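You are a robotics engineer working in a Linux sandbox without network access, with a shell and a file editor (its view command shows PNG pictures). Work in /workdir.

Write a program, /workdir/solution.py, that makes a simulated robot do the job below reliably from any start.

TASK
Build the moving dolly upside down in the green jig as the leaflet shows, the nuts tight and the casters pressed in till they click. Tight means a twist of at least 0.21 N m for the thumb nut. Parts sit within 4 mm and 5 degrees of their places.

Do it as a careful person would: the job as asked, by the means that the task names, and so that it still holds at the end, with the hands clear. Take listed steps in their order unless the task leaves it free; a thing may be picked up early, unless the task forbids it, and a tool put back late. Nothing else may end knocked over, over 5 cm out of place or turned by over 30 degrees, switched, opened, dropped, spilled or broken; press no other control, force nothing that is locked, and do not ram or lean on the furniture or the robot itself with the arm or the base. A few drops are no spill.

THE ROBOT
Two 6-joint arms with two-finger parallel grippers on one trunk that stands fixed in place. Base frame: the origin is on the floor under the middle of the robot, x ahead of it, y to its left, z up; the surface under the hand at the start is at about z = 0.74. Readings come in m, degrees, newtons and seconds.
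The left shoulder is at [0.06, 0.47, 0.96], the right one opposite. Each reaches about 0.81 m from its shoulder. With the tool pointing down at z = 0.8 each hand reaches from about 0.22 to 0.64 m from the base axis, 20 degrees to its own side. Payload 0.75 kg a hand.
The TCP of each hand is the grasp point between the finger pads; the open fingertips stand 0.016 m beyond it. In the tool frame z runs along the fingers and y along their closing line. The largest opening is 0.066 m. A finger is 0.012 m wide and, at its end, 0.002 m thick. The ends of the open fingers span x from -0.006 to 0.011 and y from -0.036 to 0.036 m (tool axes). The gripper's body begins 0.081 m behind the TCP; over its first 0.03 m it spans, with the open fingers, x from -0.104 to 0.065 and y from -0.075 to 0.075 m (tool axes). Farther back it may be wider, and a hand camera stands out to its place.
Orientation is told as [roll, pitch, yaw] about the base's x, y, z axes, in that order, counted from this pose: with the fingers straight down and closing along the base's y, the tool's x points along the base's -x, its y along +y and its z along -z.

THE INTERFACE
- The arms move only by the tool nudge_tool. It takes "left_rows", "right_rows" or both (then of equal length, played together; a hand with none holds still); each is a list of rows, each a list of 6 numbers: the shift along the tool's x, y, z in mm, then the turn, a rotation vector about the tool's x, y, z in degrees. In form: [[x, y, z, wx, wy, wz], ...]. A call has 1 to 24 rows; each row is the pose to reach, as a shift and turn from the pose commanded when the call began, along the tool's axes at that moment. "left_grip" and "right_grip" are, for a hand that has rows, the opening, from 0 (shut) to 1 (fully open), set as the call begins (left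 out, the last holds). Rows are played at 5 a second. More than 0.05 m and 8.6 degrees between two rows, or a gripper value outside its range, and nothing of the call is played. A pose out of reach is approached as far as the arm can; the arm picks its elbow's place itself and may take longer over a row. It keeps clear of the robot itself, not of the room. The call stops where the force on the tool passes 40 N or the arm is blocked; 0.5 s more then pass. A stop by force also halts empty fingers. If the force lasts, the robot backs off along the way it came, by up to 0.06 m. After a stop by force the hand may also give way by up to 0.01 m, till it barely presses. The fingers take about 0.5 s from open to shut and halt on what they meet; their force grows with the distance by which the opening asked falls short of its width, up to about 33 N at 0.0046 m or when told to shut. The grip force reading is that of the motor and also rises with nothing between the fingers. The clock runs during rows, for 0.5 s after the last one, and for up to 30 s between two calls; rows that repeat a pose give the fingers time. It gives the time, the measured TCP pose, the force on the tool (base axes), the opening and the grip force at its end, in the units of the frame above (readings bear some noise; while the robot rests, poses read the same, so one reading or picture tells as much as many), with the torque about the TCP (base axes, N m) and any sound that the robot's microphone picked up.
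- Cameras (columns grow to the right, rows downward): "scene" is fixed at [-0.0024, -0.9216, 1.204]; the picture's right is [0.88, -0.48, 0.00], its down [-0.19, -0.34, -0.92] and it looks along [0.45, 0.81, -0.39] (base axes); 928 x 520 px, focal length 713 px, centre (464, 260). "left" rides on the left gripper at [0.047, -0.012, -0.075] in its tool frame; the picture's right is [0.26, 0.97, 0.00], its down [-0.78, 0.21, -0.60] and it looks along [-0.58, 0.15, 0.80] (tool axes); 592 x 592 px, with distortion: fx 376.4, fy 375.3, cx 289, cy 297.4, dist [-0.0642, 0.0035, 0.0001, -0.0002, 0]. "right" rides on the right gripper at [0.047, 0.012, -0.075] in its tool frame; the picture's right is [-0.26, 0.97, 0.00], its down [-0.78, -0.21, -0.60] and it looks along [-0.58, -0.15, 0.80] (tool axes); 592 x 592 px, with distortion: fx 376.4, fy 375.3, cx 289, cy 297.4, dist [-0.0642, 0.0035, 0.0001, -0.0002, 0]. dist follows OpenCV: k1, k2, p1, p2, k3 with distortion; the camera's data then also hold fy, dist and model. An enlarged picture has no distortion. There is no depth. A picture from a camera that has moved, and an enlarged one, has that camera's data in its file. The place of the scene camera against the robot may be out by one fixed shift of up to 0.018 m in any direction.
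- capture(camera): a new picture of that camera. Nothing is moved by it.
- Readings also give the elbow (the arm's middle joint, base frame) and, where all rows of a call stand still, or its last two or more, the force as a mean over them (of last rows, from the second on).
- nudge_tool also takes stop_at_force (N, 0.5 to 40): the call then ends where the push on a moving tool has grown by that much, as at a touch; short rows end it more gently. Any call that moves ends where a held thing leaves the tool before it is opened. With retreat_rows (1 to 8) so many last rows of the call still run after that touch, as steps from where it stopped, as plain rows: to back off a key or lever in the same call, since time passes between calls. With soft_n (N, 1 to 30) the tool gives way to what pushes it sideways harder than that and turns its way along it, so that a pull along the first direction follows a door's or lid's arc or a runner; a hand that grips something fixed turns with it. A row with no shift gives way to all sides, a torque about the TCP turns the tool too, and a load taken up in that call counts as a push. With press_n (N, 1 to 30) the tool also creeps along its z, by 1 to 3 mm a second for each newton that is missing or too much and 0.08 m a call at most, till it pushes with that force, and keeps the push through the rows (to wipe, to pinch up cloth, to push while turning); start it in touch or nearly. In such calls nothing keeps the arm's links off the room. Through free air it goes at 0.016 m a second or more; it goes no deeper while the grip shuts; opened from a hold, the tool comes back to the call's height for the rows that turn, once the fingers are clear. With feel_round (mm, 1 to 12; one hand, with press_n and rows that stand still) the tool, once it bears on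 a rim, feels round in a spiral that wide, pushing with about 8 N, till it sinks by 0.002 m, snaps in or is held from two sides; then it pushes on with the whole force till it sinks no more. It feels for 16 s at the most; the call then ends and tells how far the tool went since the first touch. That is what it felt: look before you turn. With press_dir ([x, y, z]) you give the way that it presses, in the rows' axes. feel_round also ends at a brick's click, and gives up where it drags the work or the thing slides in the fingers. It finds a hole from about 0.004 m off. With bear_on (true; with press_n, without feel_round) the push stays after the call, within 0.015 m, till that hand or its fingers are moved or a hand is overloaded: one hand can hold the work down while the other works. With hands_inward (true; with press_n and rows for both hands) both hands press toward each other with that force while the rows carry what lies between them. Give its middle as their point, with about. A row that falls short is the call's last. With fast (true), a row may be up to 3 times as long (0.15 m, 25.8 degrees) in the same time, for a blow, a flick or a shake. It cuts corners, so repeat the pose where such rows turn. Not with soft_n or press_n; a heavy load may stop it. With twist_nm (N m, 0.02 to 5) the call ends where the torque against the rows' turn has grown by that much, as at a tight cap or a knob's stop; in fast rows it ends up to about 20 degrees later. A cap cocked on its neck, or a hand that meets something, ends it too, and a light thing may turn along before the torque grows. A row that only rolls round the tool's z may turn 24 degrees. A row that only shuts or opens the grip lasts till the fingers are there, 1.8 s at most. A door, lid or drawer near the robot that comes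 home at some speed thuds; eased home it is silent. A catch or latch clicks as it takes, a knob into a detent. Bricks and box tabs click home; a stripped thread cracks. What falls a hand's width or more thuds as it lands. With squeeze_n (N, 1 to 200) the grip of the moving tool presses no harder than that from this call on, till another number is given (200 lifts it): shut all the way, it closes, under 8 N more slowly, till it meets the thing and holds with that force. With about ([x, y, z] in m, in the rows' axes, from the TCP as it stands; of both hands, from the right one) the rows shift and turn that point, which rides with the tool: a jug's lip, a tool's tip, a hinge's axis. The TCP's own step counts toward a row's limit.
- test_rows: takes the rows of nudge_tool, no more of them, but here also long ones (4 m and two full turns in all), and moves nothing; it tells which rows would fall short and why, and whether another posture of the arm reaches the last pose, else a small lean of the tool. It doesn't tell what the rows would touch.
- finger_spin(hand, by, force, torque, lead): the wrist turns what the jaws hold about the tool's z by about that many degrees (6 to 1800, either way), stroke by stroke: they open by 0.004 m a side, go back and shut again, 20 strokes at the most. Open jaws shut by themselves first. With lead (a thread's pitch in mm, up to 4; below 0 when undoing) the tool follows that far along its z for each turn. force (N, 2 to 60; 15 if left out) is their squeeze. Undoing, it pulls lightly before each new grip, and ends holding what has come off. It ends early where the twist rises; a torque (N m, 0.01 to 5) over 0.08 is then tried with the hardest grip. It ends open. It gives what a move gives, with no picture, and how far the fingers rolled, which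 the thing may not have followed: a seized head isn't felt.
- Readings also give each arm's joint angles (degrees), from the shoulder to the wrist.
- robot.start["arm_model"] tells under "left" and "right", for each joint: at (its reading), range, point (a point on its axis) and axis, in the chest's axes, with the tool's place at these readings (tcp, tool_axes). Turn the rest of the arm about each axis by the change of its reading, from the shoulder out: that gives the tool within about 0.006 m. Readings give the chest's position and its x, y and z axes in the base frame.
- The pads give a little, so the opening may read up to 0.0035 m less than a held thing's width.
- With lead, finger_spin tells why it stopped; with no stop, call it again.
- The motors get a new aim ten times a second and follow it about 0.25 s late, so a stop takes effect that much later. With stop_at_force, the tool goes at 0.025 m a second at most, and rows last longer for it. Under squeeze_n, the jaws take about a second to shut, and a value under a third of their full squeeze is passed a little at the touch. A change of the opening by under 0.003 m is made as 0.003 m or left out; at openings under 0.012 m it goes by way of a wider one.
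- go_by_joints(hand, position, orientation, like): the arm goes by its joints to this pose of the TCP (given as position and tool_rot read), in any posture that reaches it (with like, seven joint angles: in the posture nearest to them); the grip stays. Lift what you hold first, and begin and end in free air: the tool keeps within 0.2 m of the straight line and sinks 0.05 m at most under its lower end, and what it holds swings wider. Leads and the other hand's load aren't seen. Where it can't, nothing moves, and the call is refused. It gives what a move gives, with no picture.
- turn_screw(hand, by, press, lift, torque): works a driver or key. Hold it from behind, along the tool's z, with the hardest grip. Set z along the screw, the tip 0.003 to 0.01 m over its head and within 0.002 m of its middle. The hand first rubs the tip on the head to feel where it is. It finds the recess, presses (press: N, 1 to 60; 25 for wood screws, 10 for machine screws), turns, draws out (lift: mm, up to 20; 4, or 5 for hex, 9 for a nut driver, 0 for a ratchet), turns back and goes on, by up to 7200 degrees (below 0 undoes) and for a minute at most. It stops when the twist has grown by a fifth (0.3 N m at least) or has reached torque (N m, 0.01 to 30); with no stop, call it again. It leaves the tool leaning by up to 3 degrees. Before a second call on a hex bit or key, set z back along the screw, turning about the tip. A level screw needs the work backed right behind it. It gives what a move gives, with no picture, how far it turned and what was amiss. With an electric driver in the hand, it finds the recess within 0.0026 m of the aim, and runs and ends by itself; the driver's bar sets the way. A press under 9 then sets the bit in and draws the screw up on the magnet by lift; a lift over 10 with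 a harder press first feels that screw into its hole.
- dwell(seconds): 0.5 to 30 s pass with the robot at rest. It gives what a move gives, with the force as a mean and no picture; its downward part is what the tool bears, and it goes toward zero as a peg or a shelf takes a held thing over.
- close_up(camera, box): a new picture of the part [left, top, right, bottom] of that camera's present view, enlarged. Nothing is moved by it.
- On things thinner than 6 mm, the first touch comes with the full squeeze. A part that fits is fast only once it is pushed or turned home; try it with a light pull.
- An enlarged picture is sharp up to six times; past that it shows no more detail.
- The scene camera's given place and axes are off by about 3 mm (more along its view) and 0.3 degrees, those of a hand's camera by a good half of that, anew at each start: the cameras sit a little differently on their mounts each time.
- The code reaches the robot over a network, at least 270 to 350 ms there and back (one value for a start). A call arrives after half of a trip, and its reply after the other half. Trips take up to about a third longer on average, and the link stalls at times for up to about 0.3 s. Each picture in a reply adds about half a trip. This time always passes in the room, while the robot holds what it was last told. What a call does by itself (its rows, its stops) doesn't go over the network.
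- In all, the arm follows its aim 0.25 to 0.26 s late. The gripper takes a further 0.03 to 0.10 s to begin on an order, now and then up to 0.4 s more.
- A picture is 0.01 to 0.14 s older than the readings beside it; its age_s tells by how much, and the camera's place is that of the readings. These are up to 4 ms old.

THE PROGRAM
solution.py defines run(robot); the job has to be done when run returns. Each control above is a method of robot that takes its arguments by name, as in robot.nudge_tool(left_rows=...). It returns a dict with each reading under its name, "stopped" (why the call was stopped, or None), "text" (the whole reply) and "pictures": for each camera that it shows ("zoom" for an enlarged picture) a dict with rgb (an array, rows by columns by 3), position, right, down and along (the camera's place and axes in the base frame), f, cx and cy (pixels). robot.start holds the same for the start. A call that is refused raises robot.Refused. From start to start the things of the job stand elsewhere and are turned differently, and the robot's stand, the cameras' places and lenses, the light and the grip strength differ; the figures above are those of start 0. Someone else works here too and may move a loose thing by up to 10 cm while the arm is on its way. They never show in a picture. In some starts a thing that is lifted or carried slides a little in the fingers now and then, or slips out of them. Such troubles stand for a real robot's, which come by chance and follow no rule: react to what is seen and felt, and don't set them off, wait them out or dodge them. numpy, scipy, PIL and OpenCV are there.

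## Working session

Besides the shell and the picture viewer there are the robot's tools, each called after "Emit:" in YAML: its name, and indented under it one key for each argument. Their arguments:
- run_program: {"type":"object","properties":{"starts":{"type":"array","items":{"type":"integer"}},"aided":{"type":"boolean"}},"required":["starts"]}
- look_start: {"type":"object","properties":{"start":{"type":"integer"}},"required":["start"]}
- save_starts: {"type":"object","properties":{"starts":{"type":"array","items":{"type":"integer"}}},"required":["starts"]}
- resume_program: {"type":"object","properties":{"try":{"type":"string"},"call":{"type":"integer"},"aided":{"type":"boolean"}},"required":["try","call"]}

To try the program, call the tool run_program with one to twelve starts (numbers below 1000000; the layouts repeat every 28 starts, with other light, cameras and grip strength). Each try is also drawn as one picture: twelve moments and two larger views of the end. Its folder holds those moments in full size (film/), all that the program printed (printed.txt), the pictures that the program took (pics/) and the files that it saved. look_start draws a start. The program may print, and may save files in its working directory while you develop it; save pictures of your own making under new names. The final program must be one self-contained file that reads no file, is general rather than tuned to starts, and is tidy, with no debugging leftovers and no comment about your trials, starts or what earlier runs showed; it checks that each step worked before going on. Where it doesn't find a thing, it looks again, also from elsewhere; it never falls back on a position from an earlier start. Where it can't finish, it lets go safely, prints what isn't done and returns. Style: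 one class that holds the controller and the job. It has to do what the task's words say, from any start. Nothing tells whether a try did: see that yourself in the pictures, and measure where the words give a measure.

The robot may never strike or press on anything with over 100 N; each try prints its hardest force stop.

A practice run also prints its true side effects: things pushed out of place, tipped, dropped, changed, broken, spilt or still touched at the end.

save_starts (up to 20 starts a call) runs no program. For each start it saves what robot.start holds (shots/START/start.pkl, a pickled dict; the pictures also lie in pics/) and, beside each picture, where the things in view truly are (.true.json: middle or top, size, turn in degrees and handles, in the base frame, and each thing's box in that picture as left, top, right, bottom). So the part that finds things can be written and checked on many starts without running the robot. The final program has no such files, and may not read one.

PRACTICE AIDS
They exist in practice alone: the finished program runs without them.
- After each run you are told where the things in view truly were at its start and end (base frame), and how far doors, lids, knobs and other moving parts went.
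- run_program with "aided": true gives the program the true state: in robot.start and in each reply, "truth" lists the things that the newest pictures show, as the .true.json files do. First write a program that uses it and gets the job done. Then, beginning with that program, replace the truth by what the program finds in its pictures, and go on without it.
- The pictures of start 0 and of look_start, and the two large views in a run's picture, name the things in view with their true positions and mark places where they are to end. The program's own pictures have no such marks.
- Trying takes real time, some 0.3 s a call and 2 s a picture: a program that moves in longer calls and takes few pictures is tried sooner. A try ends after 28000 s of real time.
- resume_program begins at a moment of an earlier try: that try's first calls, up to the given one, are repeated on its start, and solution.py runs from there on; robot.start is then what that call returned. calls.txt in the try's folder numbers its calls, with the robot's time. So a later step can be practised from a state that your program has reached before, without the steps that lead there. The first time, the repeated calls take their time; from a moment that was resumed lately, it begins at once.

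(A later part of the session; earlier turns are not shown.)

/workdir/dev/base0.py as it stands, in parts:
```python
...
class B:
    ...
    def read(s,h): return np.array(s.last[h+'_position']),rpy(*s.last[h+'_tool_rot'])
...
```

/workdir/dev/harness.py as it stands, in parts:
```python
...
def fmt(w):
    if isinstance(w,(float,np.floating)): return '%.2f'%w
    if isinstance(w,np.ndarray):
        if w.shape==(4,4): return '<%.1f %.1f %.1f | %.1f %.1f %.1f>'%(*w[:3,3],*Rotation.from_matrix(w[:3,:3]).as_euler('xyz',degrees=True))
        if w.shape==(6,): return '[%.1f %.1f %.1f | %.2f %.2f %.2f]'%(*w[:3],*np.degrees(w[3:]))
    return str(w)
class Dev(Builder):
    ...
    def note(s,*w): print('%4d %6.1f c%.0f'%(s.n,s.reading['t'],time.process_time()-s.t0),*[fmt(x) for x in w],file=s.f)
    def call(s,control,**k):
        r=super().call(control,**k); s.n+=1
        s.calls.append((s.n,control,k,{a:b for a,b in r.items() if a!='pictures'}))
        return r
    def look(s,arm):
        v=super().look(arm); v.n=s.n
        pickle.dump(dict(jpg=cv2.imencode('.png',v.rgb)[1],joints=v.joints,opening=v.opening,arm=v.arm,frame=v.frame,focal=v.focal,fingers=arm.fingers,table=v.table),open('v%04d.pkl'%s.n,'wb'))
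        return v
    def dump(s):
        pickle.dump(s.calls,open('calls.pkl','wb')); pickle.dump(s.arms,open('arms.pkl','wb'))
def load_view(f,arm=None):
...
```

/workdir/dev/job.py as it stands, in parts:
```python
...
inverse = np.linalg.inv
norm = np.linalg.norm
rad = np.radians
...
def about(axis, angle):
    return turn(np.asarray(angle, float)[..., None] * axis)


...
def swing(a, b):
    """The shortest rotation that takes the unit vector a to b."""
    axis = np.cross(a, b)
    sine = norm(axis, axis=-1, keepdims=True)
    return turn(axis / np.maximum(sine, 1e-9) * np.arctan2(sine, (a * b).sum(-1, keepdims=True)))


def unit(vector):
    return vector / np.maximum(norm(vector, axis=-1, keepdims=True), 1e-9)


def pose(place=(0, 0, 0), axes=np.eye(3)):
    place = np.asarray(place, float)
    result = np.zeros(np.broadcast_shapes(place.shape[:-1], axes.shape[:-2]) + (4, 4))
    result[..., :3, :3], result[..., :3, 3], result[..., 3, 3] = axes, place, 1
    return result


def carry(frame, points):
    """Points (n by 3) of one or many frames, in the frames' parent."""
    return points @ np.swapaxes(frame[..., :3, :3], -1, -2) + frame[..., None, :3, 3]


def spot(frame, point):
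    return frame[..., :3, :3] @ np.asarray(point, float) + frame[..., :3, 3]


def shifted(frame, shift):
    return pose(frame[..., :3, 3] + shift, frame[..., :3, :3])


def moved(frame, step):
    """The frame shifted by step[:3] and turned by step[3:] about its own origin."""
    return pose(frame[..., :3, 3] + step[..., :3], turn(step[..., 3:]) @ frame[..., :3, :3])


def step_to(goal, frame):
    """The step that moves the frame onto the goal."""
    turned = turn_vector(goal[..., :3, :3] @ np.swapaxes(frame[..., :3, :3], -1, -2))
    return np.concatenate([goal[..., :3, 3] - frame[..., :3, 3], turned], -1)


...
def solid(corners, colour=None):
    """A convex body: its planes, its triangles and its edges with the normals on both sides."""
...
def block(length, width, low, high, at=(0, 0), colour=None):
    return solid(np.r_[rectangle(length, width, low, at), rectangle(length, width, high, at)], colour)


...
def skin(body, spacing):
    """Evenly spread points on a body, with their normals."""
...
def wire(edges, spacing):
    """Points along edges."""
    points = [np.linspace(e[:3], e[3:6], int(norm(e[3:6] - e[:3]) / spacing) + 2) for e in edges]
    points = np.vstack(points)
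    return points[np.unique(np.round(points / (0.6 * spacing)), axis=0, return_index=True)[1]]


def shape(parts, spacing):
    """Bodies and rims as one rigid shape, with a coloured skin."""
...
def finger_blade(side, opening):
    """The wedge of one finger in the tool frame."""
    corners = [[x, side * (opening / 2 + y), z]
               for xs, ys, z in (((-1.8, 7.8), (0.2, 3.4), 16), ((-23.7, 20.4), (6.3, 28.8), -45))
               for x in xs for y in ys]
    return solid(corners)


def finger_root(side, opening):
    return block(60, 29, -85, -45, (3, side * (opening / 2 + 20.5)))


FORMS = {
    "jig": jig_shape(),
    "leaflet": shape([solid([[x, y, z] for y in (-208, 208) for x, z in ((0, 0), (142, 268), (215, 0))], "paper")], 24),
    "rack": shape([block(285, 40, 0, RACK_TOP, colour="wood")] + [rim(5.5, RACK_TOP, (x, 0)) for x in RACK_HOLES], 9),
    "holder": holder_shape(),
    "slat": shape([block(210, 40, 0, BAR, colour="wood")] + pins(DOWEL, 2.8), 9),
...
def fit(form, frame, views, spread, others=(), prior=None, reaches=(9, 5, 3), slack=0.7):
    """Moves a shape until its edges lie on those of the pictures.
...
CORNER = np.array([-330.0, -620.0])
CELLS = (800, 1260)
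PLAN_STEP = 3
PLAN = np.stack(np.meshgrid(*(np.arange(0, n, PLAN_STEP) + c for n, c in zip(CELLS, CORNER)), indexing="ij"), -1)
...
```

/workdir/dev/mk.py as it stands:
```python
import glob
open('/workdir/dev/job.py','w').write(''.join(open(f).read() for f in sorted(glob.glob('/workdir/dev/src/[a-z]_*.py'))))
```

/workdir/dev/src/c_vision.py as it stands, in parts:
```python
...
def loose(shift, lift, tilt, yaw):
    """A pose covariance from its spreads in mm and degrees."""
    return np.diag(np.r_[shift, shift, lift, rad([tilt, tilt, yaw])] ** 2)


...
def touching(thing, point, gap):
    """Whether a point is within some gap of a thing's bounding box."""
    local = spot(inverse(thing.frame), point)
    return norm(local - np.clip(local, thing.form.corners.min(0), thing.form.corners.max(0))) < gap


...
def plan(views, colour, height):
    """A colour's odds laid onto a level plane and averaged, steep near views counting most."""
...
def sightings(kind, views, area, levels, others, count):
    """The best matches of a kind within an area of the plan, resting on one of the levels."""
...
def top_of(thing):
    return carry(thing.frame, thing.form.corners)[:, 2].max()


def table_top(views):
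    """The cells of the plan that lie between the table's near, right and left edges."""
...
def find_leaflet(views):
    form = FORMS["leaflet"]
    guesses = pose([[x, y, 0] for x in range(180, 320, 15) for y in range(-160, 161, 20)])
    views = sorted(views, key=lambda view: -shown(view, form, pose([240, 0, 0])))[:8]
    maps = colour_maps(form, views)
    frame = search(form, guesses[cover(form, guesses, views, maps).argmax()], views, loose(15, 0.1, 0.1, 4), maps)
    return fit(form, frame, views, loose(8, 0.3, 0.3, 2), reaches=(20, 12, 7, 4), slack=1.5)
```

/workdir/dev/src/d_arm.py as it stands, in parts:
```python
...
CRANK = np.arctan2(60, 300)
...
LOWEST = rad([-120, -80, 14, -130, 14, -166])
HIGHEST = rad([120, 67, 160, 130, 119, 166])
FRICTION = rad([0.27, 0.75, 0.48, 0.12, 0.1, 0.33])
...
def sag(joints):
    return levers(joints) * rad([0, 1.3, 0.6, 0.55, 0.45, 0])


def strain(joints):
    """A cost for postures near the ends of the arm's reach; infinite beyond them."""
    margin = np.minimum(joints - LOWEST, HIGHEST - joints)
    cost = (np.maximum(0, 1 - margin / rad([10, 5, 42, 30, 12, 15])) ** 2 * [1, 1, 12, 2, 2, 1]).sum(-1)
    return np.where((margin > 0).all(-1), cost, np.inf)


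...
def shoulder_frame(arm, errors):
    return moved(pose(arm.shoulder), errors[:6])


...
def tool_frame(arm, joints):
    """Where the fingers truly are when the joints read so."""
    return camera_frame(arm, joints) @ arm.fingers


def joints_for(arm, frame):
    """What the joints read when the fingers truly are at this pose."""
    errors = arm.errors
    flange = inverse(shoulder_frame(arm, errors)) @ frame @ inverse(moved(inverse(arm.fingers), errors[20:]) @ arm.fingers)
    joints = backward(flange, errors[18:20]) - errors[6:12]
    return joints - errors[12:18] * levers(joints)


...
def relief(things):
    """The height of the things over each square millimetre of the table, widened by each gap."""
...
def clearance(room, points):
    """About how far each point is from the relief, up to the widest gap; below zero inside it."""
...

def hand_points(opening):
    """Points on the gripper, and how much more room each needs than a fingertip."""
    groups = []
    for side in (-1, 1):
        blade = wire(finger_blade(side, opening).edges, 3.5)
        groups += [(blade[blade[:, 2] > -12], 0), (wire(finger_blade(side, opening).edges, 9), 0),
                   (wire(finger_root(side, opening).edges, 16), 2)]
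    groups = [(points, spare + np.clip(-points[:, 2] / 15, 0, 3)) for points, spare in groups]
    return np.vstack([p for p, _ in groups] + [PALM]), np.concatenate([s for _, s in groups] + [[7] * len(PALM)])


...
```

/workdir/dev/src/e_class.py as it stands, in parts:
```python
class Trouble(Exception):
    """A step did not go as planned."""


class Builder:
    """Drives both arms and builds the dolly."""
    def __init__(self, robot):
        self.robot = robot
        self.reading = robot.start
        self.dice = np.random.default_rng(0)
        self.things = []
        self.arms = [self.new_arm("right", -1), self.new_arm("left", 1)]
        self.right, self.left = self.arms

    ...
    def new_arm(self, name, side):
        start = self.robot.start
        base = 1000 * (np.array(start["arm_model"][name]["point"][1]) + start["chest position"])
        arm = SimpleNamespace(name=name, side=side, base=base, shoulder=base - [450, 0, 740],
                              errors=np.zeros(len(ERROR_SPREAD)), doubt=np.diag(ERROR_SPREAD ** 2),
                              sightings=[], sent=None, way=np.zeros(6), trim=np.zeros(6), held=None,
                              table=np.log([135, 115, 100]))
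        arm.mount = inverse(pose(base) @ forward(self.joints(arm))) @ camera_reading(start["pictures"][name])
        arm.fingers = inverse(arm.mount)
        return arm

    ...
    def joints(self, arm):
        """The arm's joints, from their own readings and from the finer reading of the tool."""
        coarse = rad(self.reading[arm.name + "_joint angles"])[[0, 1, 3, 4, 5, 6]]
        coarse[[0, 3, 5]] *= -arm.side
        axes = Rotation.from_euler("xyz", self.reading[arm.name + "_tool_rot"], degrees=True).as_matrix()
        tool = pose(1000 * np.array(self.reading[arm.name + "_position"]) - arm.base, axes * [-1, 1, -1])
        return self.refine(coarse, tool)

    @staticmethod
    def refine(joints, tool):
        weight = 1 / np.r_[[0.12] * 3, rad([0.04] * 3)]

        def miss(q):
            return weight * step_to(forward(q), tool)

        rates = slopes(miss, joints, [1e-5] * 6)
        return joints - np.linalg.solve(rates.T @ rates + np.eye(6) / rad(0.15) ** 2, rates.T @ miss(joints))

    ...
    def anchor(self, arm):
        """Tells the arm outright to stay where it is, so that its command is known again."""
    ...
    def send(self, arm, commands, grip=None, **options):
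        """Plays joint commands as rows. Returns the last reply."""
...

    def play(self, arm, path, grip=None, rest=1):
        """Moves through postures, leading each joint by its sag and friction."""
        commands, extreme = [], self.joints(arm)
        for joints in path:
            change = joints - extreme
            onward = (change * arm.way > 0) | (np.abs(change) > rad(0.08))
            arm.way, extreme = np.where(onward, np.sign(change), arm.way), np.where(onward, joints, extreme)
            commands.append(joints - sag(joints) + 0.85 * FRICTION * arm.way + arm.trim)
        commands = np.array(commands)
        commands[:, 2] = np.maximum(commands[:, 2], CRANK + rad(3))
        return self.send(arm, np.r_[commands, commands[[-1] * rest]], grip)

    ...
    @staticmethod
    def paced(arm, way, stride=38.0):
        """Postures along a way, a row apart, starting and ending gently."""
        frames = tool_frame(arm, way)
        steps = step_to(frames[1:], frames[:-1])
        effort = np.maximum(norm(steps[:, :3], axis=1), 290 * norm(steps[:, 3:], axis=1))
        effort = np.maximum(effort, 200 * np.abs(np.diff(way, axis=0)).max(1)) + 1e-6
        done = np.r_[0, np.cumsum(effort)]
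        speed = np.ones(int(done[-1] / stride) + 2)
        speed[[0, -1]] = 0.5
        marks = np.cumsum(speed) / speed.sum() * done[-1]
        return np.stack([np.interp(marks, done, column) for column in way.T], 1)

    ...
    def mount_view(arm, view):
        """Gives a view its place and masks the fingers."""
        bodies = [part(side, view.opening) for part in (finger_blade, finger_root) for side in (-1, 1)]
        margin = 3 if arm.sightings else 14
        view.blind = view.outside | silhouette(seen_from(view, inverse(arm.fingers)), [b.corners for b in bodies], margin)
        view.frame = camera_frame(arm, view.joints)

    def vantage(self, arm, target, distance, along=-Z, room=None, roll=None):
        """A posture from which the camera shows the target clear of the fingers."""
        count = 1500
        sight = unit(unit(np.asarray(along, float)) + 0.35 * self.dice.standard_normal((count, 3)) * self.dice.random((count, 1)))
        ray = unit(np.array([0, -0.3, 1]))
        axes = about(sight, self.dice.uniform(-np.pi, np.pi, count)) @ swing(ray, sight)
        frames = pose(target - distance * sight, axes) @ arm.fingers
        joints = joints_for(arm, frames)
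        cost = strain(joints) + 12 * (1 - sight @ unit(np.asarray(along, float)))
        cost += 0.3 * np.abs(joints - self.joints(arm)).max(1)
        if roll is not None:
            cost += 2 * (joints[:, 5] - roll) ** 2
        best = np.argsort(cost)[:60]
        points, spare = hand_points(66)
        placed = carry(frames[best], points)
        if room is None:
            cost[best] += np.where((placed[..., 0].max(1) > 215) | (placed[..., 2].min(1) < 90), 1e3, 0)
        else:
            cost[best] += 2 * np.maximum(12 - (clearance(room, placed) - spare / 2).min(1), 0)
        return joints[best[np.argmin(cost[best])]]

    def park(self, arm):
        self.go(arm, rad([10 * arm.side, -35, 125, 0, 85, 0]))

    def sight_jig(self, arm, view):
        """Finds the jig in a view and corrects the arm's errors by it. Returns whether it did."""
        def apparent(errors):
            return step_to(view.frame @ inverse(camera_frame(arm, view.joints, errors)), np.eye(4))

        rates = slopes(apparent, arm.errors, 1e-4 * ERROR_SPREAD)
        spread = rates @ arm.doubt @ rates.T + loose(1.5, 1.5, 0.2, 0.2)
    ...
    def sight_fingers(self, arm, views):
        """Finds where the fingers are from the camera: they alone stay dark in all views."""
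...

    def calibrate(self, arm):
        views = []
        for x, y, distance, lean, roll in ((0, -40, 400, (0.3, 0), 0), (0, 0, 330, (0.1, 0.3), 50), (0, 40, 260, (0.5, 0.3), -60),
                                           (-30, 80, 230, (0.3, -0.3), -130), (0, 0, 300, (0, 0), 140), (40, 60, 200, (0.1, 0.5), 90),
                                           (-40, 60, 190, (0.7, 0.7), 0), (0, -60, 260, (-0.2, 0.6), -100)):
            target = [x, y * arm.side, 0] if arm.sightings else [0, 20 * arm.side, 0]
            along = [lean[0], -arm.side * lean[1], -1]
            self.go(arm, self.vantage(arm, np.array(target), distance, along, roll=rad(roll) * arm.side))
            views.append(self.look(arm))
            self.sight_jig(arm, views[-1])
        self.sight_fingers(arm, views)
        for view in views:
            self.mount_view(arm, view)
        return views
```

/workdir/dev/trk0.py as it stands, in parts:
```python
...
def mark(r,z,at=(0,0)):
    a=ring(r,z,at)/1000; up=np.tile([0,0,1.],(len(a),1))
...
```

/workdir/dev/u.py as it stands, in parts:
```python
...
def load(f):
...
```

```bash
cd /workdir; python3 - <<'E'
p='dev/src/d_arm.py'; s=open(p).read()
a=s.index('def hand_points(')
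s=s[:a]+'''def hand_shape():
    """Points on the shut gripper, the way each moves as it opens, and the extra room each needs."""
    points, ways = [], []
    for side in (-1, 1):
        blade = finger_blade(side, 0).edges
        fine, coarse = wire(blade, 4), wire(blade, 11)
        points += [fine[fine[:, 2] > -4], coarse[coarse[:, 2] <= -4], wire(finger_root(side, 0).edges, 24)]
        ways += [np.tile(side * Y / 2, (sum(map(len, points[-3:])), 1))]
    for body in (block(64, 152, -112, -81), block(26, 44, -96, -63, (58, 0)), block(84, 66, -165, -108, (-72, 0)),
                 block(56, 56, -235, -112)):
        points.append(np.r_[wire(body.edges, 26), skin(body, 34)[0]])
        ways.append(0 * points[-1])
    points = np.vstack(points)
    return points, np.vstack(ways), np.clip(-points[:, 2] / 20, 0, 4)


HAND_POINTS, HAND_WAYS, HAND_SPARE = hand_shape()


def hand_gap(room, tools, openings):
    """The least clearance of the gripper at each of some poses."""
    openings, gaps = np.broadcast_to(openings, len(tools)), [[]]
    for first in range(0, len(tools), 400):
        points = HAND_POINTS + HAND_WAYS * openings[first:first + 400, None, None]
        gaps.append((clearance(room, carry(tools[first:first + 400], points)) - HAND_SPARE).min(1))
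    return np.concatenate(gaps)


def resting_height(room, form, frame):
    """The level on which a shape would rest if it were lowered, or None if it would not lie steady."""
    points = carry(frame, np.r_[form.points, form.hull])
    cell = np.clip(np.rint(points[:, :2] - CORNER), 0, np.array(CELLS) - 1).astype(int)
    under, around = room[cell[:, 0], cell[:, 1], 0], room[cell[:, 0], cell[:, 1], 5]
    level = float(around.max())
    local = (points - points.mean(0)) @ frame[:3, :3] if form.size > 100 else points - points.mean(0)
    borne = local[under > level - 0.7, :2] / np.abs(local[:, :2]).max(0)
    steady = all((borne * sign > 0.45).all(1).any() for sign in ([1, 1], [1, -1], [-1, 1], [-1, -1]))
    return level if steady and (form.size > 100 or under.min() > level - 0.7) else None


# ---------------------------------------------------------------- grips

TIP = np.array([3.0, 0, 16])
DOWN = np.diag([-1.0, 1, -1])


def grip_set(rows):
    """Grips from rows of (fingertips' middle, tool axes, width, cost) in a thing's own frame."""
    tips, axes, widths, costs = (np.array(column, float) for column in zip(*rows))
    return SimpleNamespace(poses=pose(tips, axes) @ pose(-TIP), widths=widths, costs=costs)


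def leaning(lean, roll=0):
    return about(X, rad(roll)) @ about(Y, rad(lean)) @ DOWN


def bar_grips(width, offsets):
    return grip_set([([x, 0, z], leaning(lean, roll), width, (x / 25) ** 2 + (lean / 45) ** 2 + (roll / 7) ** 2 + (z - 7) / 3)
                     for x in offsets for z in (7, 11) for lean in range(-50, 51, 10) for roll in (-12, -6, 0, 6, 12)])


def disc_grips(width, depth):
    return grip_set([([-2 * np.cos(rad(lean)), 0, 0] + leaning(lean)[:, 2] * depth, leaning(lean), width, (lean / 25) ** 2)
                     for lean in range(-50, 51, 5)])


def caster_grips():
    rows = [([4, 0, 17], leaning(lean), 27, (lean / 40) ** 2) for lean in range(-60, 61, 10)]
    return grip_set(rows + [(tip, axes * [-1, -1, 1], width, cost) for tip, axes, width, cost in rows])


GRIPS = {"slat": bar_grips(40, (-40, -20, 0, 20, 40)), "rail": bar_grips(56, (-30, -15, 0, 15, 30)),
         "board": bar_grips(50, (-30, -15, 0, 15, 30)), "washer": disc_grips(26, 3), "nut": disc_grips(28.5, 3),
         "caster": caster_grips()}
SYMMETRY = {kind: pose(np.zeros(3), about(Z, np.arange(count) * 2 * np.pi / count))
            for kind, count in (("slat", 2), ("rail", 2), ("board", 2), ("washer", 24), ("nut", 24), ("caster", 1))}


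def efforts(arm, room, frames, poses, widths, limit=14):
    """For each frame of a thing and each grip, how awkward it is for an arm; infinite if impossible."""
    tools = frames[:, None] @ poses
    cost = np.full(tools.shape[:2], np.inf)
    likely = (tools[..., 2, 2] < -0.25) & (np.abs(tools[..., 2, 1]) < 0.75)
    if likely.any():
        cost[likely] = strain(joints_for(arm, tools[likely]))
    likely = cost < limit
    gaps = hand_gap(room, tools[likely], np.broadcast_to(np.minimum(widths + 7, 66), cost.shape)[likely])
    cost[likely] += np.where(gaps > 0.5, np.maximum(5 - gaps, 0) ** 2 / 3, np.inf)
    return np.where(likely, cost, np.inf)


'''
open(p,'w').write(s)

p='dev/src/e_class.py'; s=open(p).read()
a=s.index('    def play('); b=s.index('    @staticmethod\n    def paced')
s=s[:a]+'''    def play(self, arm, path, grip=None, rest=1, **options):
        """Moves through postures, leading each joint by its sag and friction."""
        commands, extreme = [], self.joints(arm)
        for joints in path:
            change = joints - extreme
            onward = (change * arm.way > 0) | (np.abs(change) > rad(0.05))
            arm.way, extreme = np.where(onward, np.sign(change), arm.way), np.where(onward, joints, extreme)
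            commands.append(joints - sag(joints) + 0.8 * FRICTION * arm.way + arm.trim)
        commands, arm.aim = np.array(commands), path[-1]
        commands[:, 2] = np.maximum(commands[:, 2], CRANK + rad(3))
        return self.send(arm, np.r_[commands, commands[[-1] * rest]], grip, **options)

    def glide(self, arm, frame, stride=8.0, grip=None, **options):
        """Moves the tool along a straight line."""
        start = self.tool(arm)
        step = step_to(frame, start)
        count = int(max(norm(step[:3]), 200 * norm(step[3:])) / stride) + 1
        frames = moved(start, np.arange(1, count + 1)[:, None] / count * step)
        return self.play(arm, joints_for(arm, frames), grip, **options)

    def settle(self, arm, frame, points=TIP[None], tolerance=0.6, tries=5):
        """Corrects the arm until points that ride with the tool are in place. Returns their miss."""
        for left in range(tries, -1, -1):
            miss = norm((carry(frame, points) - carry(self.tool(arm), points)) * [1, 1, 0.5], axis=1).max()
            self.note("settle", step_to(frame, self.tool(arm)), miss)
            if miss < tolerance or not left:
                return miss
            arm.trim = arm.trim + 0.7 * (arm.aim - self.joints(arm))
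            self.play(arm, [joints_for(arm, frame)])

    def room(self, *without):
        """The relief of all that stands on the table."""
        things = [thing for thing in self.things if not any(thing is other for other in without + tuple(arm.held for arm in self.arms))]
        key = [(id(thing), thing.frame.tobytes()) for thing in things]
        self.rooms = [entry for entry in self.rooms if entry[0] != key][-1:] + [
            next((entry for entry in self.rooms if entry[0] == key), None) or (key, relief(things))]
        return self.rooms[-1][1]

    def gaps(self, arm, tools, opening):
        """The clearance of the hand, and of what it holds, at each pose."""
        room = self.room()
        gaps = hand_gap(room, tools, opening)
        if arm.held:
            gaps = np.minimum(gaps, clearance(room, carry(tools @ arm.inside, arm.held.form.hull)).min(1))
        return gaps

    def go(self, arm, goal, grip=None):
        """Moves to a posture by a way that clears the room."""
        start, opening = self.joints(arm), max(grip or 0, self.opening(arm))
        count = int(np.abs(goal - start).max() / rad(2)) + 3
        line = tool_frame(arm, np.linspace(start, goal, count))
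        points = HAND_POINTS + opening * HAND_WAYS
        if arm.held:
            points = np.r_[points, carry(arm.inside, arm.held.form.hull)]
        lowest = carry(line, points)[..., 2].min(1)
        inward = unit((arm.shoulder + arm.errors[:3] - line[:, :3, 3]) * [1, 1, 0])
        bulge = np.sin(np.linspace(0, np.pi, count))[:, None].clip(0) ** 0.5 * inward
        wanted = min(15, self.gaps(arm, line[[0, -1]], opening).min() - 1)
        best = -np.inf, None
        for floor, pull in ((0, 0), (45, 0), (75, 0), (75, 60), (105, 0), (105, 70), (145, 0), (145, 70), (145, 140), (210, 120)):
            high = shifted(line, np.maximum(floor - lowest, 0)[:, None] * Z + pull * bulge)
            way = np.r_[[start], np.clip(joints_for(arm, high), LOWEST, HIGHEST), [goal]]
            fine = self.paced(arm, way, 7)
            gaps = self.gaps(arm, tool_frame(arm, fine), opening)
            spare = (gaps - np.minimum(15, wanted + 2 * np.minimum(np.arange(len(fine)), np.arange(len(fine))[::-1]))).min()
            if spare > best[0] + 1:
                best = spare, way, gaps.min()
            if spare >= 0:
                break
        if best[2] < min(wanted, 2):
            raise Trouble(f"the {arm.name} arm has no clear way")
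        arm.trim = np.zeros(6)
        self.play(arm, self.paced(arm, best[1], 28 if arm.held else 38), grip)

'''+s[b:]
s=s.replace("def paced(arm, way, stride=38.0):","def paced(arm, way, stride):")
a=s.index('    def vantage('); b=s.index('    def park(')
s=s[:a]+'''    def vantage(self, arm, target, distance, along=-Z, roll=None):
        """A posture, clear of everything, from which the camera shows the target between the fingertips and the top."""
        count, along = 2000, unit(np.asarray(along, float))
        sight = unit(along + 0.5 * self.dice.standard_normal((count, 3)) * self.dice.random((count, 1)))
        farther = 1 + 0.6 * self.dice.random(count) ** 3
        axes = about(sight, self.dice.uniform(-np.pi, np.pi, count)) @ swing(unit(np.array([0, -0.33, 1])), sight)
        tools = pose(target - distance * farther[:, None] * sight, axes) @ arm.fingers
        joints = joints_for(arm, tools)
        cost = strain(joints) + 12 * (1 - sight @ along) + 5 * farther + 0.3 * np.abs(joints - self.joints(arm)).max(1)
        if roll is not None:
            cost += 2 * (joints[:, 5] - roll) ** 2
        for group in np.array_split(np.argsort(cost), 10):
            good = group[(self.gaps(arm, tools[group], 66) > 15) & (cost[group] < 40)]
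            if len(good):
                return joints[good[0]]
        raise Trouble(f"the {arm.name} arm cannot get a view")

    def view_of(self, arm, target, distance, along=-Z, roll=None):
        self.go(arm, self.vantage(arm, np.asarray(target, float), distance, along, roll), None if arm.held else 66)
        return self.look(arm)

'''+s[b:]
s=s.replace('''    def park(self, arm):
        self.go(arm, rad([10 * arm.side, -35, 125, 0, 85, 0]))
''','''    def park(self, arm):
        rest = rad([10 * arm.side, -35, 125, 0, 85, 0])
        if np.abs(self.joints(arm) - rest).max() > rad(5):
            self.go(arm, rest)

    def use(self, arm):
        """Gets the other arm out of the way."""
        self.park(self.left if arm is self.right else self.right)
''')
a=s.index('    def calibrate(')
s=s[:a]+'''    def calibrate(self, arm):
        """Looks at the jig from many postures to learn the arm's errors. Returns the views."""
        self.use(arm)
        views = []
        for x, y, distance, lean, roll in ((0, 20, 400, (0.3, 0), 0), (0, 0, 330, (0.1, 0.3), 50), (0, 40, 260, (0.5, 0.3), -60),
                                           (-30, 80, 240, (0.3, -0.3), -130), (0, 0, 300, (0, 0), 140), (40, 60, 220, (0.1, 0.5), 90),
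                                           (-40, 60, 230, (0.7, 0.7), 0), (0, -60, 260, (-0.2, 0.6), -100)):
            along = [lean[0], -arm.side * lean[1], -1]
            views.append(self.view_of(arm, [x, y * arm.side, 0], distance, along, rad(roll) * arm.side))
            self.sight_jig(arm, views[-1])
        if len(arm.sightings) < 5:
            raise Trouble(f"the {arm.name} camera does not find the jig")
        self.sight_fingers(arm, views)
        for view in views:
            self.mount_view(arm, view)
        return views

    # ------------------------------------------------------------ finding things

    def add(self, kind, frame, form=None):
        self.things.append(SimpleNamespace(kind=kind, form=form or FORMS[kind], frame=frame, home=None, score=1.0))
        return self.things[-1]

    def forget(self, thing):
        self.things = [other for other in self.things if other is not thing]

    def visible(self, *without):
        """The things that can hide others."""
        return [thing for thing in self.things if thing.kind in FORMS and thing.kind != "leaflet"
                and not any(thing is other for other in without)]

    def survey(self):
        """Calibrates both arms and finds everything on the table."""
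        unknown = self.add("unknown", np.eye(4), shape([block(720, 1200, 0, 75, (70, 0)), solid(
            [[x, y, z] for y in (-300, 300) for x, z in ((190, 0), (335, 290), (460, 290), (460, 0))])], 200))
        self.add("neighbour", np.eye(4), shape([block(800, 120, 0, 90, (70, 600)), block(800, 60, 0, 200, (70, 640))], 200))
        self.add("jig", np.eye(4))
        for arm in self.arms:
            self.anchor(arm)
        views = self.calibrate(self.right)
        views.append(self.view_of(self.right, [280, -40, 90], 400, [1, 0.2, -0.8]))
        for x, y in ((150, 0), (-120, -120), (-110, -340), (50, -380), (220, -400), (220, -250), (60, -230)):
            views.append(self.view_of(self.right, [x, y, 0], 320))
        between = pose(self.left.base - self.right.base)
        self.left.errors[:6] = step_to(shoulder_frame(self.right, self.right.errors) @ between, pose(self.left.shoulder))
        self.left.doubt[:6, :6] = loose(20, 15, 0.5, 2)
        views += self.calibrate(self.left)[:4]
        for x, y in ((-90, 250), (110, 250), (110, 430), (-90, 430)):
            views.append(self.view_of(self.left, [x, y, 0], 340))
        self.forget(unknown)
        leaflet = find_leaflet(views)
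        self.note("leaflet", leaflet.frame, leaflet.quality)
        self.add("leaflet", leaflet.frame)
        self.table = table_top(views) & (self.room(*self.visible())[::PLAN_STEP, ::PLAN_STEP, 0] <= 0)
        self.area = cv2.dilate(np.uint8(self.table), np.ones((7, 7), np.uint8)) > 0
        for kind, count in COUNTS.items():
            for found in sightings(kind, views, self.area, (0,), self.visible(), count)[:count]:
                if found.score > 0.15:
                    self.add(kind, found.frame).score = found.score
                    self.note(kind, found.frame, found.score)

    def refit(self, thing, views, spread, reaches=(9, 5, 3)):
        """Fits a thing to some views near where it is thought to be."""
        near = [other for other in self.visible(thing) if touching(other, thing.frame[:3, 3], thing.form.size + 80)]
        found = fit(thing.form, thing.frame, views, spread, near, reaches=reaches, slack=0.7 * (len(views) > 1))
        self.note("refit", thing.kind, found.quality, found.count, found.frame, step_to(found.frame, thing.frame))
        return found

    # ------------------------------------------------------------ handling

    def choose(self, thing, goals, stations=None):
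        """The arm, the tool's pose and the grip's width for the next move of a thing, and where that move ends."""
        grips, turns, room = GRIPS[thing.kind], SYMMETRY[thing.kind], self.room(thing)

        def table(arm, frames, chosen):
            cost = efforts(arm, room, (frames[:, None] @ turns).reshape(-1, 4, 4), grips.poses[chosen], grips.widths[chosen])
            return cost.reshape(len(frames), len(turns), -1)

        every = np.arange(len(grips.costs))
        here = [table(arm, thing.frame[None], every)[0] + grips.costs for arm in self.arms]
        there = [2 * table(arm, goals, every).min((0, 1)) + grips.costs for arm in self.arms]
        plans = [((first + last).min(), arm, first + last, goals) for arm, first, last in zip(self.arms, here, there)]
        if stations is not None and min(plan[0] for plan in plans) > 7:
            stations = stations()
            onward = np.full(len(stations), np.inf)
            for arm, last in zip(self.arms, there):
                chosen = np.argsort(last)[:24]
                if np.isfinite(last.min()) and len(stations):
                    onward = np.minimum(onward, (table(arm, stations, chosen).min(1) + last[chosen]).min(1))
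            useful = np.argsort(onward)[:min(60, np.isfinite(onward).sum())]
            for arm, first in zip(self.arms, here):
                chosen = np.argsort(first.min(0))[:40]
                if np.isfinite(first.min()) and len(useful):
                    rest = table(arm, stations[useful], chosen).min(1) + onward[useful, None] + 5
                    total = np.full(first.shape, np.inf)
                    total[:, chosen] = first[:, chosen] + rest.min(0)
                    best = (first[:, chosen].min(0) + rest).min(1).argmin()
                    plans.append((total.min(), arm, total, stations[useful[[best]]]))
        cost, arm, total, ends = min(plans, key=lambda plan: plan[0])
        self.note("plans", np.array([plan[0] for plan in plans]))
        if not np.isfinite(cost):
            raise Trouble(f"no arm can take the {thing.kind} where it has to go")
        way, grip = np.unravel_index(total.argmin(), total.shape)
        return arm, turns[way] @ grips.poses[grip], grips.widths[grip], ends

    def parking(self, thing):
        """Poses in which a thing can be set down for a while."""
        room, frames = self.room(thing), []
        inner = cv2.erode(np.uint8(self.table), np.ones((13, 13), np.uint8)) > 0
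        long = thing.form.size > 100
        for x in range(-160, 181, 20):
            for y in range(-420, 401, 20):
                for yaw in (0, np.pi / 2) if long else (0,):
                    frame = pose([x, y, -thing.form.corners[:, 2].min()], about(Z, yaw))
                    cells = ((carry(frame, thing.form.corners)[:, :2] - CORNER) / PLAN_STEP).astype(int)
                    if inner[tuple(np.clip(cells, 0, np.array(inner.shape) - 1).T)].all():
                        level = resting_height(room, thing.form, frame)
                        if level is not None and (level < 1 or level > 30):
                            frames.append(shifted(frame, level * Z))
        return np.array(frames).reshape(-1, 4, 4)

    def jaw_gap(self, thing, tool, width):
        """The opening that leaves as much room outside the fingers as inside."""
        openings = np.minimum(width + np.array([5, 7, 10, 14]), 66)
        outside = hand_gap(self.room(thing), np.tile(tool, (4, 1, 1)), openings)
        return openings[np.argmax(np.minimum((openings - width) / 2, outside + 1 + (outside > 3.5) * 9))]

    def pick(self, arm, thing, grip, width):
        """Takes a thing, lifts it and measures how it sits in the fingers."""
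        self.use(arm)
        tool = thing.frame @ grip
        up = unit(Z - tool[2, 1] * tool[:3, 1])
        low = top_of(thing) - spot(tool, TIP)[2] if thing.form.size < 100 else 14
        high = next((h for h in range(int(low) + 25, 130, 10) if self.gaps(arm, shifted(tool, h * up)[None], 66)[0] > 8), 130)
        self.go(arm, joints_for(arm, shifted(tool, high * up)), 66)
        found = self.refit(thing, [self.look(arm)], loose(2, 0.5, 0.7, 2))
        if found.quality < 0.42:
            raise Trouble(f"the {thing.kind} is not where it was")
        thing.frame = found.frame
        tool = thing.frame @ grip
        opening = self.jaw_gap(thing, tool, width)
        self.glide(arm, shifted(tool, (low + 5) * up), grip=opening)
        self.settle(arm, shifted(tool, (low + 5) * up), tolerance=1.3, tries=3)
        self.glide(arm, tool, 5)
        self.settle(arm, tool, tolerance=0.9, tries=3)
        self.grip(arm, 0)
        self.note("closed", self.opening(arm), self.reading[arm.name + "_gripper_force"], step_to(tool, self.tool(arm)))
        arm.held, arm.inside, arm.width = thing, inverse(self.tool(arm)) @ thing.frame, width
        if not self.holding(arm):
            arm.held = None
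            self.grip(arm, opening)
            self.glide(arm, shifted(tool, high * up))
            raise Trouble(f"the fingers missed the {thing.kind}")
        self.glide(arm, shifted(tool, 30 * up), 5)
        self.check_hold(arm)

    def grip(self, arm, opening, **options):
        self.send(arm, [arm.sent] * 2, opening, **options)

    def holding(self, arm):
        return arm.width - 6 < self.opening(arm) < arm.width + 5

    def check_hold(self, arm):
        """Measures how the held thing sits in the fingers. Returns the view."""
        thing = arm.held
        view = self.look(arm)
        tool = view.frame @ arm.fingers
        thing.frame = tool @ arm.inside
        found = fit(thing.form, thing.frame, [view], loose(2, 2, 3, 2), reaches=(14, 9, 5, 3), slack=0)
        self.note("held", thing.kind, self.opening(arm), found.quality, found.count, found.frame, step_to(found.frame, thing.frame))
        if not self.holding(arm) or found.quality < 0.35:
            arm.held = None
            raise Trouble(f"the {thing.kind} has slipped")
        thing.frame, arm.inside = found.frame, inverse(tool) @ found.frame
        return view

    def bring(self, arm, goals, height):
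        """Carries the held thing to some height above the easiest of its goals. Returns that goal."""
        frames = (goals[:, None] @ SYMMETRY[arm.held.kind]).reshape(-1, 4, 4)
        cost = efforts(arm, self.room(), frames, inverse(arm.inside)[None], np.array([arm.width]), 30)[:, 0]
        cost += 0.05 * np.abs(joints_for(arm, frames @ inverse(arm.inside)) - self.joints(arm)).max(1)
        self.note("bring", cost.min(), frames[cost.argmin()])
        if not np.isfinite(cost.min()):
            raise Trouble(f"the {arm.held.kind} cannot be brought to its place in this grip")
        goal = frames[cost.argmin()]
        self.go(arm, joints_for(arm, shifted(goal, height * Z) @ inverse(arm.inside)))
        return goal

    def let_go(self, arm):
        """Opens the fingers and lifts them clear."""
        thing, tool = arm.held, self.tool(arm)
        thing.frame, arm.held = tool @ arm.inside, None
        self.grip(arm, self.jaw_gap(thing, tool, arm.width))
        up = unit(Z - tool[2, 1] * tool[:3, 1])
        self.glide(arm, shifted(tool, (min(top_of(thing) - spot(tool, TIP)[2], 60) + 25) * up))

    def set_down(self, arm, goals):
        goal = self.bring(arm, goals, 25)
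        self.check_hold(arm)
        self.glide(arm, shifted(goal, 5 * Z) @ inverse(arm.inside))
        self.settle(arm, shifted(goal, 5 * Z) @ inverse(arm.inside), tolerance=1.5, tries=2)
        self.glide(arm, shifted(goal, -2 * Z) @ inverse(arm.inside), 3)
        self.let_go(arm)

    def fetch(self, thing, goals):
        """Gets a thing into a hand that can take it to one of the goals, by way of a stop if need be."""
        for _ in range(4):
            arm, grip, width, ends = self.choose(thing, goals, lambda: self.parking(thing))
            self.note("fetch", thing.kind, arm.name, grip, ends[0])
            self.pick(arm, thing, grip, width)
            if ends is goals:
                return arm
            self.set_down(arm, ends)
        raise Trouble(f"the {thing.kind} does not get within reach")

    def lower_in(self, arm, goal, depth, points):
        """Lowers the held thing into its place; it meets its guides at some depth above it."""
        points = carry(arm.inside, np.array(points, float))
        for attempt in range(8):
            self.glide(arm, shifted(goal, (depth + 3) * Z) @ inverse(arm.inside))
            self.settle(arm, shifted(goal, (depth + 3) * Z) @ inverse(arm.inside), points, 0.6, 6)
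            self.glide(arm, shifted(goal, (depth - 6) * Z) @ inverse(arm.inside), 2)
            miss = step_to(self.tool(arm) @ arm.inside, goal)
            self.note("lowered", miss, np.array(self.reading[arm.name + "_ft_force"]))
            if miss[2] < depth - 3:
                self.glide(arm, shifted(goal, -3 * Z) @ inverse(arm.inside), 4)
                self.note("bottom", step_to(self.tool(arm) @ arm.inside, goal), np.array(self.reading[arm.name + "_ft_force"]))
                return
            self.check_hold(arm)
        raise Trouble(f"the {arm.held.kind} does not go in")
'''
s=s.replace("self.things = []\n","self.things, self.rooms = [], []\n",1)
s=s.replace("held=None,\n","held=None, aim=None,\n",1)
s=s.replace('''class Trouble(Exception):''','''COUNTS = {"board": 2, "rack": 1, "rail": 2, "slat": 1, "holder": 1, "caster": 4, "nut": 4, "washer": 4}


class Trouble(Exception):''')
open(p,'w').write(s)

p='dev/harness.py'; s=open(p).read()
s=s.replace('''    def dump(s):''','''    def mark(s,label):
        st={k:v for k,v in vars(s).items() if k not in('robot','f','calls','rooms','reading','t0')}
        os.makedirs('/workdir/ck',exist_ok=True)
        pickle.dump(st,open('/workdir/ck/%s.pkl'%s.key(s.reading),'wb')); s.note('MARK',label,'call',s.n); print('MARK',label,s.n) if s.loud else 0
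    loud=False
    @staticmethod
    def key(r): return '%.1f_%.2f_%.2f'%(r['t'],r['left_position'][0],r['right_position'][1])
    @classmethod
    def open(c,robot):
        import glob
        if robot.start['t']<1: return c(robot),False
        s=c.__new__(c); s.robot=robot; s.reading=robot.start; s.f=open('log.txt','w',buffering=1); s.t0=time.process_time(); s.calls=[]; s.rooms=[]
        def d(f):
            t,a,b=map(float,os.path.basename(f)[:-4].split('_')); return abs(t-robot.start['t'])+300*abs(a-robot.start['left_position'][0])+300*abs(b-robot.start['right_position'][1])
        f=min(glob.glob('/workdir/ck/*.pkl'),key=d); vars(s).update(pickle.load(open(f,'rb'))); s.note('resumed',f,d(f))
        for t in s.things:
            if t.kind in FORMS: t.form=FORMS[t.kind]
        return s,True
    def dump(s):''')
s=s.replace("s.calls.append((s.n,control,k,{a:b for a,b in r.items() if a!='pictures'}))","s.calls.append((s.n,control,k,{a:b for a,b in r.items() if a!='pictures'}))\n        for l in r.get('text','').split('\\n'):\n            if control!='capture' and not l.startswith(('t:','left_','right_','chest','left joints','right joints')) and l.strip(): s.note('  >>',control,l[:300])")
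s=s.replace('''    def look(s,arm):''','''    def send(s,arm,commands,grip=None,**k):
        r=super().send(arm,commands,grip,**k); s.moves=getattr(s,'moves',[]); s.moves.append((s.n,arm.name,np.array(commands),s.joints(arm))); return r
    def look(s,arm):''')
s=s.replace("pickle.dump(s.arms,open('arms.pkl','wb'))","pickle.dump(s.arms,open('arms.pkl','wb')); pickle.dump(getattr(s,'moves',[]),open('moves.pkl','wb'))")
open(p,'w').write(s)
E
python3 dev/mk.py
cat > solution.py <<'E'
import sys; sys.path.insert(0,'/workdir/dev')
from harness import *
def run(robot):
    b,resumed=Dev.open(robot)
    try:
        if not resumed:
            b.survey(); b.park(b.left); b.mark('survey')
        of=lambda k:[t for t in b.things if t.kind==k]
        rails=sorted(of('rail'),key=lambda t:t.frame[1,3]); boards=sorted(of('board'),key=lambda t:t.frame[1,3])
        for thing,goal,depth,pts in [(rails[0],pose([0,-100,12]),7,[[-100,0,0],[100,0,0]]),(of('slat')[0],pose([0,0,12]),7,[[-100,0,0],[100,0,0]]),(rails[1],pose([0,100,12]),7,[[-100,0,0],[100,0,0]]),
                           (boards[0],pose([78,0,33],about(Z,np.pi/2)),33.5,[[-100,0,0],[100,0,0]]),(boards[1],pose([-78,0,33],about(Z,np.pi/2)),33.5,[[-100,0,0],[100,0,0]])]:
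            if thing.home is not None: continue
            arm=b.fetch(thing,goal[None])
            g=b.bring(arm,goal[None],depth+20)
            b.check_hold(arm)
            b.lower_in(arm,g,depth,pts)
            b.let_go(arm); thing.home=g
            thing.frame=b.refit(thing,[b.look(arm)],loose(2,1,1,1)).frame
            b.mark('placed '+thing.kind)
        for a in b.arms: b.park(a)
    except Trouble as e: b.note('TROUBLE',e); print(e)
    finally: b.dump()
E
cat > dev/plan0.py <<'E'
import sys; sys.path.insert(0,'/workdir/dev')
from harness import *
print(len(HAND_POINTS))
for run in sys.argv[1:]:
    b=Builder.__new__(Builder); b.note=lambda *w:print('  ',*map(fmt,w)); b.things=[]; b.rooms=[]; b.arms=pickle.load(open(f'runs/{run}/arms.pkl','rb')); b.right,b.left=b.arms
    for k,f in pickle.load(open(f'runs/{run}/things.pkl','rb')): b.add(k,f)
    b.table=(PLAN[...,0]>-189)&(PLAN[...,1]>-467)&(PLAN[...,1]<500)&(PLAN[...,0]<230)
    of=lambda k:[t for t in b.things if t.kind==k]
    rails=sorted(of('rail'),key=lambda t:t.frame[1,3]); boards=sorted(of('board'),key=lambda t:t.frame[1,3])
    for thing,goal in [(rails[0],pose([0,-100,12])),(of('slat')[0],pose([0,0,12])),(rails[1],pose([0,100,12])),(boards[0],pose([78,0,33],about(Z,np.pi/2))),(boards[1],pose([-78,0,33],about(Z,np.pi/2)))]:
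        for hop in range(3):
            t=time.time(); G=goal[None]; arm,grip,w,ends=b.choose(thing,G,lambda:b.parking(thing)); print(thing.kind,fmt(thing.frame),arm.name,fmt(grip),fmt(ends[0]),'%.1fs'%(time.time()-t)); thing.frame=ends[0]
            if ends is G: break
E
python3 dev/plan0.py 011_start1 011_start2
```

```text
391
   plans [0.01  inf]
rail <-66.6 -242.9 -0.3 | -0.1 0.1 0.3> right <3.0 0.0 23.0 | 180.0 0.0 180.0> <0.0 -100.0 12.0 | 0.0 0.0 0.0> 0.3s
   plans [ 7.42   inf 14.8 ]
slat <180.5 -48.8 -0.2 | -0.5 0.0 87.1> right <-12.6 1.1 21.3 | 172.2 -39.7 5.0> <0.0 0.0 12.0 | 0.0 0.0 0.0> 0.3s
   plans [ inf 0.32]
rail <68.5 439.1 -0.2 | -0.2 -0.1 141.4> left <-5.7 0.0 22.2 | 180.0 -10.0 -0.0> <0.0 100.0 12.0 | 0.0 0.0 0.0> 0.2s
   plans [  inf 11.74  5.4 ]
board <49.6 223.4 0.0 | 0.3 0.0 1.0> left <-2.7 0.0 23.1 | 180.0 20.0 180.0> <-40.0 40.0 33.2 | 0.0 0.0 90.0> 0.7s
   plans [0.4 inf]
board <-40.0 40.0 33.2 | 0.0 0.0 90.0> right <-8.3 0.0 21.0 | 180.0 -20.0 -0.0> <78.0 0.0 33.0 | 0.0 0.0 90.0> 0.2s
   plans [ inf 0.53]
board <26.9 301.4 -0.4 | 0.5 -0.0 2.4> left <8.3 0.0 21.0 | 180.0 -20.0 180.0> <-78.0 0.0 33.0 | 0.0 0.0 90.0> 0.3s
   plans [ 0. inf]
rail <-58.3 -242.7 0.1 | -0.1 0.0 6.8> right <3.0 0.0 23.0 | 180.0 0.0 180.0> <0.0 -100.0 12.0 | 0.0 0.0 0.0> 0.2s
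   plans [19.31   inf 16.45]
slat <184.5 -18.8 -0.4 | -0.9 0.0 93.1> right <-48.3 2.9 24.7 | 167.3 -19.5 4.3> <-40.0 -220.0 0.0 | 0.0 0.0 0.0> 0.5s
   plans [ 0. inf]
slat <-40.0 -220.0 0.0 | 0.0 0.0 0.0> right <3.0 0.0 23.0 | 180.0 0.0 180.0> <0.0 0.0 12.0 | 0.0 0.0 0.0> 0.2s
   plans [inf 0.4]
rail <-15.8 461.9 -0.4 | -0.2 -0.2 161.8> left <-8.3 0.0 21.0 | 180.0 -20.0 -0.0> <0.0 100.0 12.0 | 0.0 0.0 0.0> 0.2s
   plans [  inf   inf 10.77]
board <-25.9 192.4 -0.4 | -0.1 -0.1 -0.5> left <5.7 3.2 25.9 | -167.8 -9.8 177.9> <-40.0 40.0 33.2 | 0.0 0.0 90.0> 0.7s
   plans [0.4 inf]
board <-40.0 40.0 33.2 | 0.0 0.0 90.0> right <-8.3 0.0 21.0 | 180.0 -20.0 -0.0> <78.0 0.0 33.0 | 0.0 0.0 90.0> 0.2s
   plans [ inf 1.18]
board <134.8 323.8 -0.7 | 0.1 -0.0 169.1> left <17.7 -0.0 23.1 | 180.0 20.0 -0.0> <-78.0 0.0 33.0 | 0.0 0.0 90.0> 0.3s
```

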